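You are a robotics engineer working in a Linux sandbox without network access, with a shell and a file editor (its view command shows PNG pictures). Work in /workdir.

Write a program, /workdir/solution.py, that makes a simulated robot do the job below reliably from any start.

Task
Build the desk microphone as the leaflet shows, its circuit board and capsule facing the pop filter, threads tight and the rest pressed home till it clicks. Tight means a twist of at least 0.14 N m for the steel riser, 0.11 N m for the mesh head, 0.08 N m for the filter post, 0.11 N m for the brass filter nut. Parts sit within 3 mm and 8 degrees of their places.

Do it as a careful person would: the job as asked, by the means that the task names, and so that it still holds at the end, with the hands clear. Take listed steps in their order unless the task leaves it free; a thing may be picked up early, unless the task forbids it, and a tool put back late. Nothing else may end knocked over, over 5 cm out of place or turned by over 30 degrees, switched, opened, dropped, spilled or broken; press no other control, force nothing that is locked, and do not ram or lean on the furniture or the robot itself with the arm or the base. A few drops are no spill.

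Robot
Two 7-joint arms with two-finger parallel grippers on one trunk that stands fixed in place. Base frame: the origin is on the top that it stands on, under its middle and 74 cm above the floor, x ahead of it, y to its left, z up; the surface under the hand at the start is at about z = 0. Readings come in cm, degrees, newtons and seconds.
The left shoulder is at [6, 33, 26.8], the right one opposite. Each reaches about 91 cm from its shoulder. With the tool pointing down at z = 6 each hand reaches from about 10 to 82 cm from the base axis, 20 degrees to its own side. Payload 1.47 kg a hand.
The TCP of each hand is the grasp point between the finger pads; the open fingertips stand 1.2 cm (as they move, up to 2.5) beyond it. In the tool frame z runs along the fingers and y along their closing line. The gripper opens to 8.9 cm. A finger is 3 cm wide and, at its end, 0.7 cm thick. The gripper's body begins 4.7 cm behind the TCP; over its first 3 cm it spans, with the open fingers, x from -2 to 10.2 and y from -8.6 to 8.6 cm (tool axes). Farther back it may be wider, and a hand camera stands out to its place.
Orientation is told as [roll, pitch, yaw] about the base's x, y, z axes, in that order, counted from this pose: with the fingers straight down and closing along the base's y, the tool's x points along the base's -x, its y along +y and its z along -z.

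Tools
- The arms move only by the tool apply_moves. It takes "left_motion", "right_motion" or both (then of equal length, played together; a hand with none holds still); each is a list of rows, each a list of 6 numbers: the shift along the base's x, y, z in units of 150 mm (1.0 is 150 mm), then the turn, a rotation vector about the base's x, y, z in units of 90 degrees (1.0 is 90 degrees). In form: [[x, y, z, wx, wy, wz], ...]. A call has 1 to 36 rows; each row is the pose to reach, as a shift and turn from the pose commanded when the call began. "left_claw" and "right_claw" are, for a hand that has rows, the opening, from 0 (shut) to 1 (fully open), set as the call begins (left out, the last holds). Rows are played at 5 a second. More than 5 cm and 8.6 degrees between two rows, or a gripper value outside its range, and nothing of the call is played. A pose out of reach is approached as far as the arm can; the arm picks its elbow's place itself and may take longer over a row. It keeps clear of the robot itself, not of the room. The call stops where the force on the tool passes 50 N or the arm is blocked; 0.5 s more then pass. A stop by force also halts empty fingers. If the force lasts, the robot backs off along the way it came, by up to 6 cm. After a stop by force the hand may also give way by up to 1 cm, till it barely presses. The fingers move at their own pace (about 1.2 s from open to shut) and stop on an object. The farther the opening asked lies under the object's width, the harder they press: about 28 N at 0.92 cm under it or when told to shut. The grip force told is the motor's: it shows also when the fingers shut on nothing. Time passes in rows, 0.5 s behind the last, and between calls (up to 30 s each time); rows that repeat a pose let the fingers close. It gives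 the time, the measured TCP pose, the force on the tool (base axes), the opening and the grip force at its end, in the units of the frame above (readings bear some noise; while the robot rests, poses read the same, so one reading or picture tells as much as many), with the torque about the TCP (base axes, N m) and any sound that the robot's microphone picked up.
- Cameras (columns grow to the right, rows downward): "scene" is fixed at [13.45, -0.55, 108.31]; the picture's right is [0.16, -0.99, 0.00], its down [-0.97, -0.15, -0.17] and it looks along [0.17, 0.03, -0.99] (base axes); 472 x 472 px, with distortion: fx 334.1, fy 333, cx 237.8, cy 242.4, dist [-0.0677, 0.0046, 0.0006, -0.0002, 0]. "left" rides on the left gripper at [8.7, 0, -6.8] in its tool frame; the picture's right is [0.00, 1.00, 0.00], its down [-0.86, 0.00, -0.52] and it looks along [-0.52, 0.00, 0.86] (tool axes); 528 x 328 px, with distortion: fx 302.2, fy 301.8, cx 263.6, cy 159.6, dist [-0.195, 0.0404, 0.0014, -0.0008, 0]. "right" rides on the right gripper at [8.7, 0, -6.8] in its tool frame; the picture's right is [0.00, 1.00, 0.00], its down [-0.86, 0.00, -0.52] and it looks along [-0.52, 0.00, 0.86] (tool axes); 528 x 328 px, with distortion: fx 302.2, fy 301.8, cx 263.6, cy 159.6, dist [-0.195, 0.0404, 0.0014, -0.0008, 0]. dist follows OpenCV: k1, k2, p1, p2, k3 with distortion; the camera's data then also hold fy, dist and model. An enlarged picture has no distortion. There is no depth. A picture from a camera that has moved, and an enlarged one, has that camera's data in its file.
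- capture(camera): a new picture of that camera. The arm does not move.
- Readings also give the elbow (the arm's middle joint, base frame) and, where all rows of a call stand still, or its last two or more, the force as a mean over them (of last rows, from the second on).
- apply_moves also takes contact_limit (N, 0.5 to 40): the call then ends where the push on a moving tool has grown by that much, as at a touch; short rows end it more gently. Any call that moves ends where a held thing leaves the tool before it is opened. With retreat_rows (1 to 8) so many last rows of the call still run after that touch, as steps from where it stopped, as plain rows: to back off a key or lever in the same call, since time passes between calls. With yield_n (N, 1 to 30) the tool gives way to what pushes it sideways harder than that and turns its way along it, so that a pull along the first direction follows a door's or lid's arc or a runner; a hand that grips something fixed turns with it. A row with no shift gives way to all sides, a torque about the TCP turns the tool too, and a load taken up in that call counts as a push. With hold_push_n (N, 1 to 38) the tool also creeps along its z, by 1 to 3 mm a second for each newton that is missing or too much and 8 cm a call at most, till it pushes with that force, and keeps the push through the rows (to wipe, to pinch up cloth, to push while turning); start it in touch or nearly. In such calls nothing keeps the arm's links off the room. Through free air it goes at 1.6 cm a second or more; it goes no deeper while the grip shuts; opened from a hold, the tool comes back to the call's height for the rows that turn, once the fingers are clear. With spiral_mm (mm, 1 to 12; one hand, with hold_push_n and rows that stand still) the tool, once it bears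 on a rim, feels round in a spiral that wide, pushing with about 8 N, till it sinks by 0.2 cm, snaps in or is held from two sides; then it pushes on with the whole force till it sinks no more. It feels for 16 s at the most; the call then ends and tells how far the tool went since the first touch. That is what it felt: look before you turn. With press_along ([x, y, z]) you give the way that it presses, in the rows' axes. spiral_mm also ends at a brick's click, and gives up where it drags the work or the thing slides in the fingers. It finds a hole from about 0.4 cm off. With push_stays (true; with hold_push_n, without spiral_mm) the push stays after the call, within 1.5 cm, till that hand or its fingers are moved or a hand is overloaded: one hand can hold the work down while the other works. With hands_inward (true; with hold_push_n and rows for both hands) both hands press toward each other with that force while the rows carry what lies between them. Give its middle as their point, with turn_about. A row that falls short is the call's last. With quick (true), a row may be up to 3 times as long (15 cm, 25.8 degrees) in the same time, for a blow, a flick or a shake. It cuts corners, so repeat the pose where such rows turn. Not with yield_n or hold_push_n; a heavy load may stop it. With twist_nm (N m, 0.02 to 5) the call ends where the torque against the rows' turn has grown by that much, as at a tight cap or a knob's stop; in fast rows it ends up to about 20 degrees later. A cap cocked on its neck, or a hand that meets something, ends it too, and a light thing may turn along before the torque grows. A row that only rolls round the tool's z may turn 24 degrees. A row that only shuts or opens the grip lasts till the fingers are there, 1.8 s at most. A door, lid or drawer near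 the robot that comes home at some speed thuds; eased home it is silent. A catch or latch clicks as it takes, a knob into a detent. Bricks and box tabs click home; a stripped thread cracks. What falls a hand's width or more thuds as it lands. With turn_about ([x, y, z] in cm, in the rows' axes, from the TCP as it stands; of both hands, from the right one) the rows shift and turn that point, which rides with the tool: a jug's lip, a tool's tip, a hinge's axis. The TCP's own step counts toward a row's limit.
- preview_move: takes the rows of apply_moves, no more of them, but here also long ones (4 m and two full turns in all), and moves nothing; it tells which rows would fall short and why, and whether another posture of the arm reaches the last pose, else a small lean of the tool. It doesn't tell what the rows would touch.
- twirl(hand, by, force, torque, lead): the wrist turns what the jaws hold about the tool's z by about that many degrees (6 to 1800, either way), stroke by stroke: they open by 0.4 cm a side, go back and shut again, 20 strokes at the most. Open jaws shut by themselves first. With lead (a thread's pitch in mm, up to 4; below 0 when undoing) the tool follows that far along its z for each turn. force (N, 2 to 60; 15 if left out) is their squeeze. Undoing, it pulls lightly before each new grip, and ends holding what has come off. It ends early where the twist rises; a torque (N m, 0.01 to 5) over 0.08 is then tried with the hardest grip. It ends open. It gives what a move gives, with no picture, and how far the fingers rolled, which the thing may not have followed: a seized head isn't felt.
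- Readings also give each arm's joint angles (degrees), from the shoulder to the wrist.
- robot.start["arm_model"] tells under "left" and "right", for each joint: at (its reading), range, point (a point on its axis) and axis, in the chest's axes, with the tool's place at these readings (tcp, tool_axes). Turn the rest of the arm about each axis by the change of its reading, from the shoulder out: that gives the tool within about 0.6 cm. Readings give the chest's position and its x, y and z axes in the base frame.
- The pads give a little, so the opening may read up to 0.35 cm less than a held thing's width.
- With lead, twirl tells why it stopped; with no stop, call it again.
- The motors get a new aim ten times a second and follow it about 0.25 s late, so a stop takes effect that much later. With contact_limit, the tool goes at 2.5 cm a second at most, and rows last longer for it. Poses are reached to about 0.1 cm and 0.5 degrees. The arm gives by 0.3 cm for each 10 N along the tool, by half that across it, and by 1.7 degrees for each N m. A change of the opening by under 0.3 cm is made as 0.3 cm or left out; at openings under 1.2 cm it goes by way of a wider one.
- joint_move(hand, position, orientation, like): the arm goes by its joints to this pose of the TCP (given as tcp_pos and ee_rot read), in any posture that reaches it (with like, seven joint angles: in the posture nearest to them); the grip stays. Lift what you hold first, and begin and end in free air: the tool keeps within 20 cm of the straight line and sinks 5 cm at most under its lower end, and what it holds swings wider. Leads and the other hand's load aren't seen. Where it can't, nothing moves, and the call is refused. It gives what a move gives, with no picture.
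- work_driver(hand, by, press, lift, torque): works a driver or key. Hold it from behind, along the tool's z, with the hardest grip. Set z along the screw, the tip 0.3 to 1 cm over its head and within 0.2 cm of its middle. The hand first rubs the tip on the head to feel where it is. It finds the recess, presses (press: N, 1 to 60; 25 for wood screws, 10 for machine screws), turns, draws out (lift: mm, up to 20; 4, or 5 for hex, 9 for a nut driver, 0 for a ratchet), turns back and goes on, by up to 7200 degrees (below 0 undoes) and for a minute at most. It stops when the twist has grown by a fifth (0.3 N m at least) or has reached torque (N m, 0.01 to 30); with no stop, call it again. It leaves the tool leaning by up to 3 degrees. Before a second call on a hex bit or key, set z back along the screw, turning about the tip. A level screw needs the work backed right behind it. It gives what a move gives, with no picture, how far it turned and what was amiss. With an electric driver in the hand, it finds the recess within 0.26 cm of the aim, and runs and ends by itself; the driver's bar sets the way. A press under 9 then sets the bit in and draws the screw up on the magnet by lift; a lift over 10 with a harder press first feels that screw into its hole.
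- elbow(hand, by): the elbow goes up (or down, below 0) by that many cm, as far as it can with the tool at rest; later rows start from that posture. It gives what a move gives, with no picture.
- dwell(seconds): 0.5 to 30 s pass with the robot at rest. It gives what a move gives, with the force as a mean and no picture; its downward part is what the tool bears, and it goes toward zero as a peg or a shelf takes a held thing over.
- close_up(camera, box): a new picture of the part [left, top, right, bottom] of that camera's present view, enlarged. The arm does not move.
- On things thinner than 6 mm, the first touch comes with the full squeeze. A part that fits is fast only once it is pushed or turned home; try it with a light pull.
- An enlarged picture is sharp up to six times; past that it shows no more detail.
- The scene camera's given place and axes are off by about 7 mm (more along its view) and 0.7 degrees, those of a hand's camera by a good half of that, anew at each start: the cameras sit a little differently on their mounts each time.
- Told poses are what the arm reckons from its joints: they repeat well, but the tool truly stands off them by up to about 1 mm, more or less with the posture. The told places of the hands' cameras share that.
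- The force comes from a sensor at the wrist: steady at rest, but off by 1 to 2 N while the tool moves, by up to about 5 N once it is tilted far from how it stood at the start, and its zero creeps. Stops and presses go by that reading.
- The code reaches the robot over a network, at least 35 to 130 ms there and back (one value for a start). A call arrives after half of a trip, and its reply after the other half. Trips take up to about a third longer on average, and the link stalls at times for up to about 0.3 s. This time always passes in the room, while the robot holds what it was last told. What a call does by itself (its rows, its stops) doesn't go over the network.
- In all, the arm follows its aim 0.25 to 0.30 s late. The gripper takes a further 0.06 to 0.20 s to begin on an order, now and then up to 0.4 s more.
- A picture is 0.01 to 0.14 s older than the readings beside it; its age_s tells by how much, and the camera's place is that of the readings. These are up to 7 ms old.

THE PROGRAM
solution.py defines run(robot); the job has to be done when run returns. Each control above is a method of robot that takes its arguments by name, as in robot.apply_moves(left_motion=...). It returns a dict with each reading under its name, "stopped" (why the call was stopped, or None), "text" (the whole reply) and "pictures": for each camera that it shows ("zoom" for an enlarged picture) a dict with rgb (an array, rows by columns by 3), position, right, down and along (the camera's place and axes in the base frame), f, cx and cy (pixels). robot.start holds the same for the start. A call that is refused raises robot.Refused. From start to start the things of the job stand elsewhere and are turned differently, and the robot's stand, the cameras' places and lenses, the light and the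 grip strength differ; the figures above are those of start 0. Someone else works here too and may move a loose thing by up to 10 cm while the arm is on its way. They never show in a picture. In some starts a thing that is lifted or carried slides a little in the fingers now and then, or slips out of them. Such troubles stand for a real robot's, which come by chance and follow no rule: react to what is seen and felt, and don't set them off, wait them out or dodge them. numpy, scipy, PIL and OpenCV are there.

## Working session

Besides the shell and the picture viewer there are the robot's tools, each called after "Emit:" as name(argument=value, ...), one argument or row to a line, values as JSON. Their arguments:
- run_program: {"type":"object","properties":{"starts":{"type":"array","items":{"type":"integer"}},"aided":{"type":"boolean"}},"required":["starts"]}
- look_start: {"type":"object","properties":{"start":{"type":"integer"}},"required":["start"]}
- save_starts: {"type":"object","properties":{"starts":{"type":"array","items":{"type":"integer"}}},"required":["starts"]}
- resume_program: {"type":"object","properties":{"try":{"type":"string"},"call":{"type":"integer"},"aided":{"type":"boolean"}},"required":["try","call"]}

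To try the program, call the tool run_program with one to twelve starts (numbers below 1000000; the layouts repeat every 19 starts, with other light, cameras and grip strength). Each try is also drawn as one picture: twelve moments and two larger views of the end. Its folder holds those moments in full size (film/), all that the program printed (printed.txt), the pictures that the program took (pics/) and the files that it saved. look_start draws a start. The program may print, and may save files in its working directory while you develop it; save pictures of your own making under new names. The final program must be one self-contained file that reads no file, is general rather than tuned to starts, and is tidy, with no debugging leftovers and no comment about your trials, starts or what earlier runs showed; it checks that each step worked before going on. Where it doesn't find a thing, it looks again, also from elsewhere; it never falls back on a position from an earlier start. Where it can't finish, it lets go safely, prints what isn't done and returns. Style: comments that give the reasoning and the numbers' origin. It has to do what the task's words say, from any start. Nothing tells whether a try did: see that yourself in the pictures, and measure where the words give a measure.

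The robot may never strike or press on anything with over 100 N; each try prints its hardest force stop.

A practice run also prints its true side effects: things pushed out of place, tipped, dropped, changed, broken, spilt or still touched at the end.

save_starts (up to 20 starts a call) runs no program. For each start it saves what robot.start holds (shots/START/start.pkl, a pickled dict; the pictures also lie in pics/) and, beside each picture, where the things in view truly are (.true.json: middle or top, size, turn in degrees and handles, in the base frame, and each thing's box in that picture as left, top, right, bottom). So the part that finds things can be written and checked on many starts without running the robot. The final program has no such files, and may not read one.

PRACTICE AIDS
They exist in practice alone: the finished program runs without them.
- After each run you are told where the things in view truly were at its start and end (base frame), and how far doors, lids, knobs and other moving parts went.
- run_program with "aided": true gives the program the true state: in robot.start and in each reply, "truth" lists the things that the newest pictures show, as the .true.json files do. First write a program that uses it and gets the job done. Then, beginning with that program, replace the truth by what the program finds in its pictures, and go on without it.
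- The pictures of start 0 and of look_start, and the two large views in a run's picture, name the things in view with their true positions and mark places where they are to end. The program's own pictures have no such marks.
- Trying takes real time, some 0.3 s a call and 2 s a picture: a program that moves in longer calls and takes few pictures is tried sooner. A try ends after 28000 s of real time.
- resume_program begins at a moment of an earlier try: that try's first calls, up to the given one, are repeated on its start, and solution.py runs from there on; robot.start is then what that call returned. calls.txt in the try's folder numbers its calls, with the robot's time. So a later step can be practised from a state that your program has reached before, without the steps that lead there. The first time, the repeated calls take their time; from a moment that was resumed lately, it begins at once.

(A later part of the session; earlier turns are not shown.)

View /tmp/m.png

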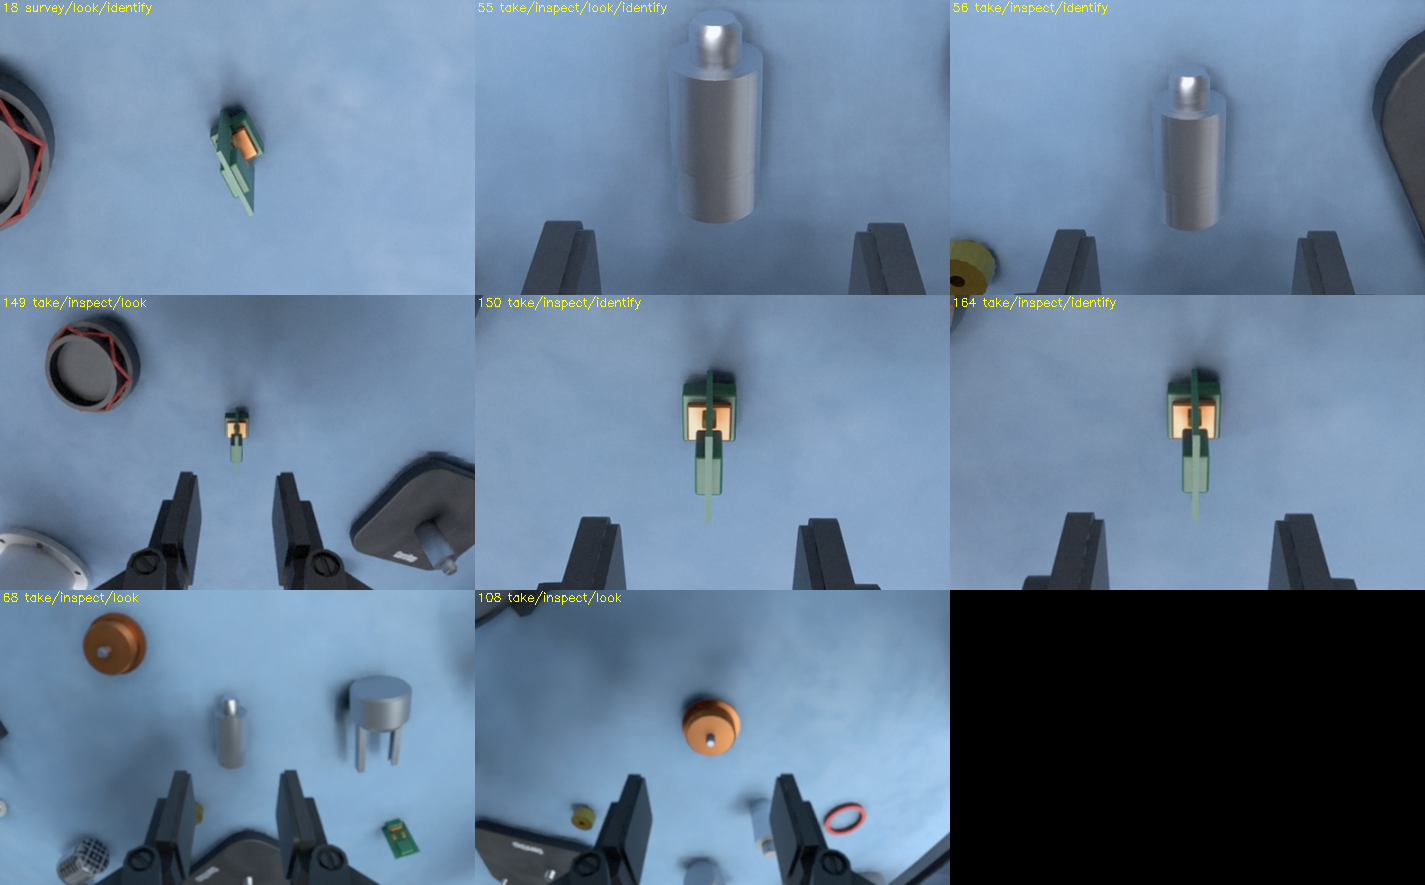

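```bash
cd /workdir && wc -l src/*.py spy.py plansim.py dev.py
```

```text
   106 src/a_geom.py
   148 src/b_shapes.py
   105 src/c_parts.py
   192 src/d_view.py
    76 src/e_arm.py
   130 src/f_find.py
    47 src/g_lens.py
   184 src/h_hand.py
   106 src/i_room.py
   183 src/j_bench.py
   231 src/k_plan.py
    68 src/l_work.py
   190 src/m_build.py
    58 src/n_run.py
   104 spy.py
    43 plansim.py
    32 dev.py
  2003 total
```

```bash
cd /workdir && cat src/a_geom.py src/b_shapes.py src/c_parts.py
```

```text
import copy
from collections import namedtuple

import cv2
import numpy as np
from scipy.ndimage import binary_erosion
from scipy.spatial.distance import cdist
from scipy.spatial.transform import Rotation

# ======================================================================================
# Geometry. Lengths are in cm and angles in degrees; a pose is a 4 x 4 matrix.
# ======================================================================================
X, Y, Z = np.eye(3)
TOOL_DOWN = np.diag([-1.0, 1.0, -1.0])      # the tool's axes at [roll, pitch, yaw] = 0


def unit(v):
    v = np.asarray(v, float)
    return v / (np.linalg.norm(v, axis=-1, keepdims=True) + 1e-12)


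def wrap(angle, period=360.0):
    return (angle + period / 2) % period - period / 2


def heading(v):
    return np.degrees(np.arctan2(v[1], v[0]))


def level(angle):
    """The level unit vector with this heading."""
    return np.array([np.cos(np.radians(angle)), np.sin(np.radians(angle)), 0.0])


def rot(axis, angle=1.0):
    """The turn by angle about a unit axis; or by a rotation vector if angle is left out."""
    return cv2.Rodrigues(np.radians(np.asarray(axis, float) * angle))[0]


def rotvec(R):
    return Rotation.from_matrix(R[:3, :3]).as_rotvec(degrees=True)


def angle_between(a, b):
    return np.degrees(np.arccos(np.clip(unit(a) @ unit(b), -1, 1)))


def pose(p=(0, 0, 0), R=None):
    T = np.eye(4)
    T[:3, 3] = p
    if R is not None:
        T[:3, :3] = R
    return T


def inv(T):
    return pose(-T[:3, :3].T @ T[:3, 3], T[:3, :3].T)


def apply(T, points):
    return np.asarray(points, float) @ T[:3, :3].T + T[:3, 3]


def shifted(T, by):
    return pose(T[:3, 3] + by, T[:3, :3])


def turned(T, R, about):
    """The pose T after the turn R about a point."""
    return pose(about + R @ (T[:3, 3] - about), R @ T[:3, :3])


def tool_axes(yaw, pitch=0):
    """The tool's axes with the jaws level. A positive pitch lifts the camera's side."""
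    return rot(Z, yaw) @ rot(Y, pitch) @ TOOL_DOWN


def yaw_of(T):
    return heading(T[:3, 1]) - 90


def way(A, B, step=3.0, swing=7.5, long_way=False):
    """Poses on the straight line from A to B, at most step and swing apart. The turn about the
    vertical is kept apart from the rest, so that level jaws stay level; it may go the long way round."""
    yaw = wrap(yaw_of(B) - yaw_of(A))
    yaw -= 360 * np.sign(yaw) * long_way
    rest, shift = rotvec((rot(Z, yaw) @ A[:3, :3]).T @ B[:3, :3]), B[:3, 3] - A[:3, 3]
    count = int(np.ceil(max(np.linalg.norm(shift) / step, (abs(yaw) + np.linalg.norm(rest)) / swing) - 1e-3))
    return [pose(A[:3, 3] + shift * s, rot(Z, yaw * s) @ A[:3, :3] @ rot(rest * s))
            for s in np.arange(1, count + 1) / max(count, 1)]


def apart(A, B):
    """The shift and the turn between two poses."""
    return np.linalg.norm(A[:3, 3] - B[:3, 3]), np.linalg.norm(rotvec(A[:3, :3] @ B[:3, :3].T))


def alike(A, B, shift, turn):
    return all(np.less(apart(A, B), (shift, turn)))


def align(a, b):
    """The smallest turn that takes direction a to direction b."""
    return rot(unit(np.cross(a, b)), angle_between(a, b))


# ======================================================================================
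# Shapes. A part is a list of simple solids; each can tell which edges a camera would
# see on it, and whether a point lies inside it.
# ======================================================================================
SKIN = 0.025    # a line of sight may graze a solid this deep, so that it doesn't hide its own edges


class Lathe:
    """A solid of revolution about z, given by its outline of (radius, height) corners."""

    def __init__(self, outline, place=None, unseen=()):
        self.outline = np.array(outline, float)
        self.place = pose() if place is None else place
        self.unseen = unseen        # corners that make no clean edge in a picture
        self.low = self.outline[:, 1].min() - 0.1
        cells = np.round((self.outline - [0, self.low]) / SKIN).astype(np.int32)
        cells[cells[:, 0] == 0, 0] = -3
        section = np.zeros(tuple(cells.max(0)[::-1] + 4), np.uint8)
        cv2.fillPoly(section, [cells], 1)
        self.section = cv2.erode(section, np.ones((3, 3), np.uint8)).astype(bool)
        rims = self.corners().reshape(len(self.outline), -1, 3)
        self.pieces = np.concatenate([rims, np.roll(rims, -1, 0)], 1)     # convex, and together the whole
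        self.pieces = self.pieces[np.diff(self.outline[:, 1], append=self.outline[0, 1]) > 0]

    def contains(self, p):
        col = (np.hypot(p[..., 0], p[..., 1]) / SKIN + 0.5).astype(int)
        row = ((p[..., 2] - self.low) / SKIN + 0.5).astype(int)
        return self.section[np.clip(row, 0, len(self.section) - 1),
                            np.minimum(col, self.section.shape[1] - 1)]

    def corners(self, outline=None):
        a = np.linspace(0, 2 * np.pi, 24, endpoint=False)
        return np.vstack([np.c_[r * np.cos(a), r * np.sin(a), 0 * a + z]
                          for r, z in (self.outline if outline is None else outline)])

    def surface(self):
        return self.corners(subdivided(self.outline))

    def edges(self, eye, gap):
        """Points and directions of the rims, and of the flanks' contours as seen from eye."""
        found = []
        for i, (r, z) in enumerate(self.outline):
            if r > 0 and i not in self.unseen:
                a = np.linspace(0, 2 * np.pi, max(20, int(2 * np.pi * r / gap)), endpoint=False)
                found.append((np.c_[r * np.cos(a), r * np.sin(a), 0 * a + z],
                              np.c_[-np.sin(a), np.cos(a), 0 * a]))
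            r2, z2 = self.outline[(i + 1) % len(self.outline)]
            if abs(z2 - z) > 0.25 and r > 0 and r2 > 0:
                c = (r + (r2 - r) / (z2 - z) * (eye[2] - z)) / (np.hypot(eye[0], eye[1]) + 1e-9)
                for side in (-1, 1) if abs(c) < 1 else ():
                    out = level(heading(eye) + side * np.degrees(np.arccos(c)))
                    found.append(line_points(out * r + Z * z, out * r2 + Z * z2, gap))
        return found


class Prism:
    """A convex outline (anticlockwise) drawn out along z from low to high."""

    def __init__(self, outline, low, high, place=None):
        self.outline, self.low, self.high = np.array(outline, float), low, high
        self.place = pose() if place is None else place
        self.along = unit(np.roll(self.outline, -1, 0) - self.outline)
        self.normals = self.along[:, ::-1] * [1, -1]
        self.reach = (self.normals * self.outline).sum(1) - SKIN
        self.pieces = self.corners()[None]

    def contains(self, p):
        inside = (p[..., 2] > self.low + SKIN) & (p[..., 2] < self.high - SKIN)
        inside[inside] = (p[inside][:, :2] @ self.normals.T < self.reach).all(1)
        return inside

    def corners(self):
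        return np.array([[*c, z] for c in self.outline for z in (self.low, self.high)])

    def surface(self):
        return np.array([[*c, z] for c in subdivided(self.outline) for z in subdivided([self.low, self.high])])

    def edges(self, eye, gap):
        found = []
        for i, a in enumerate(self.outline):
            b = self.outline[(i + 1) % len(self.outline)]
            found += [line_points([*a, z], [*b, z], gap) for z in (self.low, self.high)]
            if self.along[i] @ self.along[i - 1] < 0.5:
                found.append(line_points([*a, self.low], [*a, self.high], gap))
        return found


def subdivided(outline):
    """A closed outline with a point at least every 0.3 cm."""
    return np.concatenate([np.linspace(a, b, int(np.linalg.norm(b - a) / 0.3) + 1, endpoint=False)
                           for a, b in zip(np.array(outline), np.roll(outline, -1, 0))])


def line_points(a, b, gap):
    a, b = np.array(a, float), np.array(b, float)
    n = max(1, int(np.linalg.norm(b - a) / gap))
    return a + np.outer((np.arange(n) + 0.5) / n, b - a), np.tile(unit(b - a), (n, 1))


def box(x, y, z, place=None):
    return Prism([(x[0], y[0]), (x[1], y[0]), (x[1], y[1]), (x[0], y[1])], *z, place)


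def rounded(circles):
    """The outline that a band takes round these (x, y, radius) circles."""
    a = np.linspace(0, 2 * np.pi, 48, endpoint=False)
    points = np.vstack([np.c_[x + r * np.cos(a), y + r * np.sin(a)] for x, y, r in circles])
    return cv2.convexHull(points.astype(np.float32))[:, 0].astype(float)


def placed(solids, T):
    """The solids of a part at the pose T, as (solid, pose) pairs."""
    return [(s, T @ s.place) for s in solids]


def moved(solids, T):
    """Copies of the solids that stand at the pose T."""
    copies = [copy.copy(solid) for solid in solids]
    for solid in copies:
        solid.place = T @ solid.place
    return copies


def hidden(points, eye, bodies, depth=9.0):
    """Which points have one of the bodies between them and the eye (within depth of them)."""
    steps = np.r_[np.arange(0.07, 1.0, 0.07), np.arange(1.0, depth, 0.15)]
    sight = unit(eye - points)
    out = np.zeros(len(points), bool)
    for solid, T in bodies:
        open_ = np.flatnonzero(~out)
        start, way = apply(inv(T), points[open_]), sight[open_] @ T[:3, :3]
        out[open_] = solid.contains(start[:, None] + way[:, None] * steps[:, None]).any(1)
    return out


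def visible_edges(solids, T, eye, gap, others=()):
    """Points and directions of the edges that are seen from eye on a part at the pose T."""
    points, ways = [], []
    bodies = placed(solids, T)
    for solid, S in bodies:
        for p, d in solid.edges(apply(inv(S), eye), gap):
            points.append(apply(S, p))
            ways.append(d @ S[:3, :3].T)
    points, ways = np.vstack(points), np.vstack(ways)
    seen = ~hidden(points, eye, bodies + list(others))
    return points[seen], ways[seen]


# ======================================================================================
# The kit. All sizes were measured in enlarged pictures of the parts. A part's z is its
# axis as built in, and its origin is the middle of its underside.
# ======================================================================================
POST_XY = (7.8, 5.62)       # the small stud, from the big one, in the foot's axes
FACING_X = rot(Y, 90)       # lays a disc's axis along x

SOLIDS = {
    'foot': [Prism(rounded([(-3.5, -2.8, 2.7), (7.5, -3.0, 2.5), (8.0, 5.5, 2.0), (-3.1, 2.8, 3.1)]),
                   0.35, 1.4),
             Lathe([(0, 1.4), (0.5, 1.5), (0.5, 2.6), (0.4, 2.7), (0, 2.7)], unseen=(1, 2)),
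             Lathe([(0, 1.4), (0.3, 1.5), (0.3, 2.32), (0.23, 2.4), (0, 2.4)], pose([*POST_XY, 0]),
                   unseen=(1, 2))],
    'riser': [Lathe([(0.6, 0), (1.1, 0), (1.1, 4), (0.6, 4), (0.6, 4.85), (0.45, 5), (0, 5), (0, 1.3),
                     (0.5, 1.3), (0.5, 0.1)], unseen=(8, 9))],
    'mount': [Lathe([(0, 0), (2.89, 0), (2.89, 1.48), (2.6, 1.48), (2.3, 1.0), (2.3, 2.49), (1.98, 2.49),
                     (1.98, 1.6), (0, 1.6)], unseen=(4,))],
    'frame': [Lathe([(0, 0), (1.8, 0), (1.95, 0.15), (1.95, 2), (1.7, 2), (1.7, 2.35), (1.57, 2.5), (0, 2.5)]),
              box((-0.4, 0.4), (1.1, 1.58), (2.5, 6.6)), box((-0.4, 0.4), (-1.58, -1.1), (2.5, 6.6))],
    'board': [box((-0.08, 0.08), (-1.3, 1.3), (0, 4)), box((-0.79, 0.79), (-0.79, 0.79), (0, 0.7)),
              box((-0.34, 0.34), (-0.59, 0.59), (2.35, 3.7))],
    'sleeve': [Lathe([(1.73, 0), (2.04, 0), (2.04, 5), (1.73, 5)])],
    'deck': [Lathe([(0, 0), (1.7, 0), (1.7, 0.4), (2, 0.4), (2, 0.7), (1.65, 0.7), (1.65, 1.83), (1.5, 2),
                    (0.3, 2), (0.3, 2.7), (0.22, 2.8), (0, 2.8)], unseen=(2, 8, 9))],
    'capsule': [Lathe([(0.39, 0), (0.9, 0), (0.9, 0.91), (0, 0.91), (0, 0.8), (0.31, 0.8), (0.31, 0.1)],
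                      unseen=(5, 6)),
                Lathe([(0, -0.46), (1.28, -0.46), (1.37, -0.37), (1.37, 0.37), (1.28, 0.46), (0, 0.46)],
                      pose([0, 0, 2.45], FACING_X))],
    'ring': [Lathe([(1.69, 0), (2.1, 0), (2.1, 0.6), (1.69, 0.6)])],
    'head': [Lathe([(1.72, 0), (2.03, 0), (2.03, 0.91), (2.03, 4.79), (1.93, 5.19), (1.34, 5.5), (0, 5.5),
                    (0, 5.1), (1.72, 4.9)], unseen=(8,))],
    'post': [Lathe([(0, 0), (1.38, 0), (1.38, 1.05), (0.65, 1.05), (0.65, 12.15), (0.25, 12.15), (0.25, 14.33),
                    (0.18, 14.4), (0, 14.4)], unseen=(6,))],
    'filter': [box((-1.09, 1.09), (-7.8, 1.1), (0, 1)),
               Lathe([(0, -0.05), (2.8, -0.05), (2.8, -0.3), (3.33, -0.3), (3.33, 0.3), (2.8, 0.3), (2.8, 0.05),
                      (0, 0.05)], pose([0, -5.62, 4.38], FACING_X)),
               Lathe([(0.3, 0.9), (0.31, 0.9), (0.31, 1)], unseen=(0, 1))],
    'nut': [Lathe([(0.27, 0), (0.8, 0), (0.8, 0.37), (1.04, 0.37), (1.04, 1.4), (0.27, 1.4)], unseen=(2,))],
}
ORDER = list(SOLIDS)        # as the leaflet's steps 1 to 13

# Parts that aren't round, with the turns about their own z in which they can lie.
ROLLS = {'foot': (), 'frame': range(0, 180, 30), 'board': (0, 90), 'capsule': (0,), 'filter': (0, 180)}
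PERIOD = {'frame': 180, 'board': 180, 'capsule': 180}       # these look the same after half a turn
SPIN = 10                                                   # round parts are tried in turns this far apart
EITHER_END = ('sleeve', 'ring')                             # plain tubes: either end may be up

# A coloured part's hue (see Colours), and the least share of its outline that shows it.
HUES = {'mount': ('red', 0.01), 'board': ('green', 0.15), 'sleeve': ('blue', 0.15), 'deck': ('orange', 0.2),
        'capsule': ('yellow', 0.03), 'ring': ('red', 0.12), 'nut': ('yellow', 0.1)}


class Part:
    """A part of the kit: its shape, the ways in which it can rest, and where it was last seen."""

    def __init__(self, name):
        self.name, self.solids = name, SOLIDS[name]
        self.T = None           # its pose; None while it is missing
        self.merit = 0.0        # how well a picture showed it there
        self.last_seen = None   # where to begin looking for it
        self.shunned = []       # the (hand, pose) of grips on it that have failed
        self.corners = np.vstack([apply(s.place, s.corners()) for s in self.solids])
        low, high = self.corners.min(0), self.corners.max(0)
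        self.middle, self.size, self.height = (low + high) / 2, np.linalg.norm(high - low), high[2]
        grid = np.mgrid[tuple(slice(a + 0.01, b, 0.12) for a, b in zip(low, high))].reshape(3, -1).T
        filled = grid[np.any([s.contains(apply(inv(s.place), grid)) for s in self.solids], 0)]
        self.balance = filled.mean(0)
        self.points = np.vstack([apply(s.place, s.surface()) for s in self.solids] + [filled])
        # One of them in each 0.5 cm cube stands for it when the hand's room is checked.
        self.cloud = self.points[np.unique(np.floor(self.points / 0.5), axis=0, return_index=True)[1]]
        self.rests = [np.eye(3)] + [R for roll in ROLLS.get(name, (0,)) for R in self.rests_at(roll)]

    def rests_at(self, roll):
        """It can rest on each side of its convex outline that has its balance point above it."""
        turn = rot(Z, roll)
        hull = cv2.convexHull((self.corners @ turn.T)[:, ::2].astype(np.float32))[:, 0]
        balance = (turn @ self.balance)[::2]
        for a, b in zip(hull, np.roll(hull, -1, 0)):
            along = unit(b - a)
            tilt = np.degrees(np.arctan2(along[1], along[0])) % 360
            rise = abs((balance - a) @ (along[::-1] * [1, -1]))
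            steady = min((balance - a) @ along, (b - balance) @ along) > 0.17 * rise    # stands a 10 degree tip
            if steady and 5 < tilt < (170 if self.name in EITHER_END else 180.5) and (tilt < 179 or roll == 0):
                yield rot(Y, tilt) @ turn

    def resting(self, R, at):
        """Its pose when it rests, turned by R, with its middle above the point at."""
        p = at - R @ self.middle
        return pose([p[0], p[1], at[2] - (self.corners @ R[2]).min()], R)

    def centre(self, T=None):
        return apply(self.T if T is None else T, self.middle)

    def tilt(self):
        return angle_between(self.T[:3, 2], Z)

    def spins(self):
        """The turns about its own axis that leave it as it was."""
        step = PERIOD.get(self.name, 360 if self.name in ROLLS else SPIN)
        return [pose(R=rot(Z, angle)) for angle in range(0, 360, step)]

    def lose(self):
        self.last_seen, self.T = self.centre(), None
```

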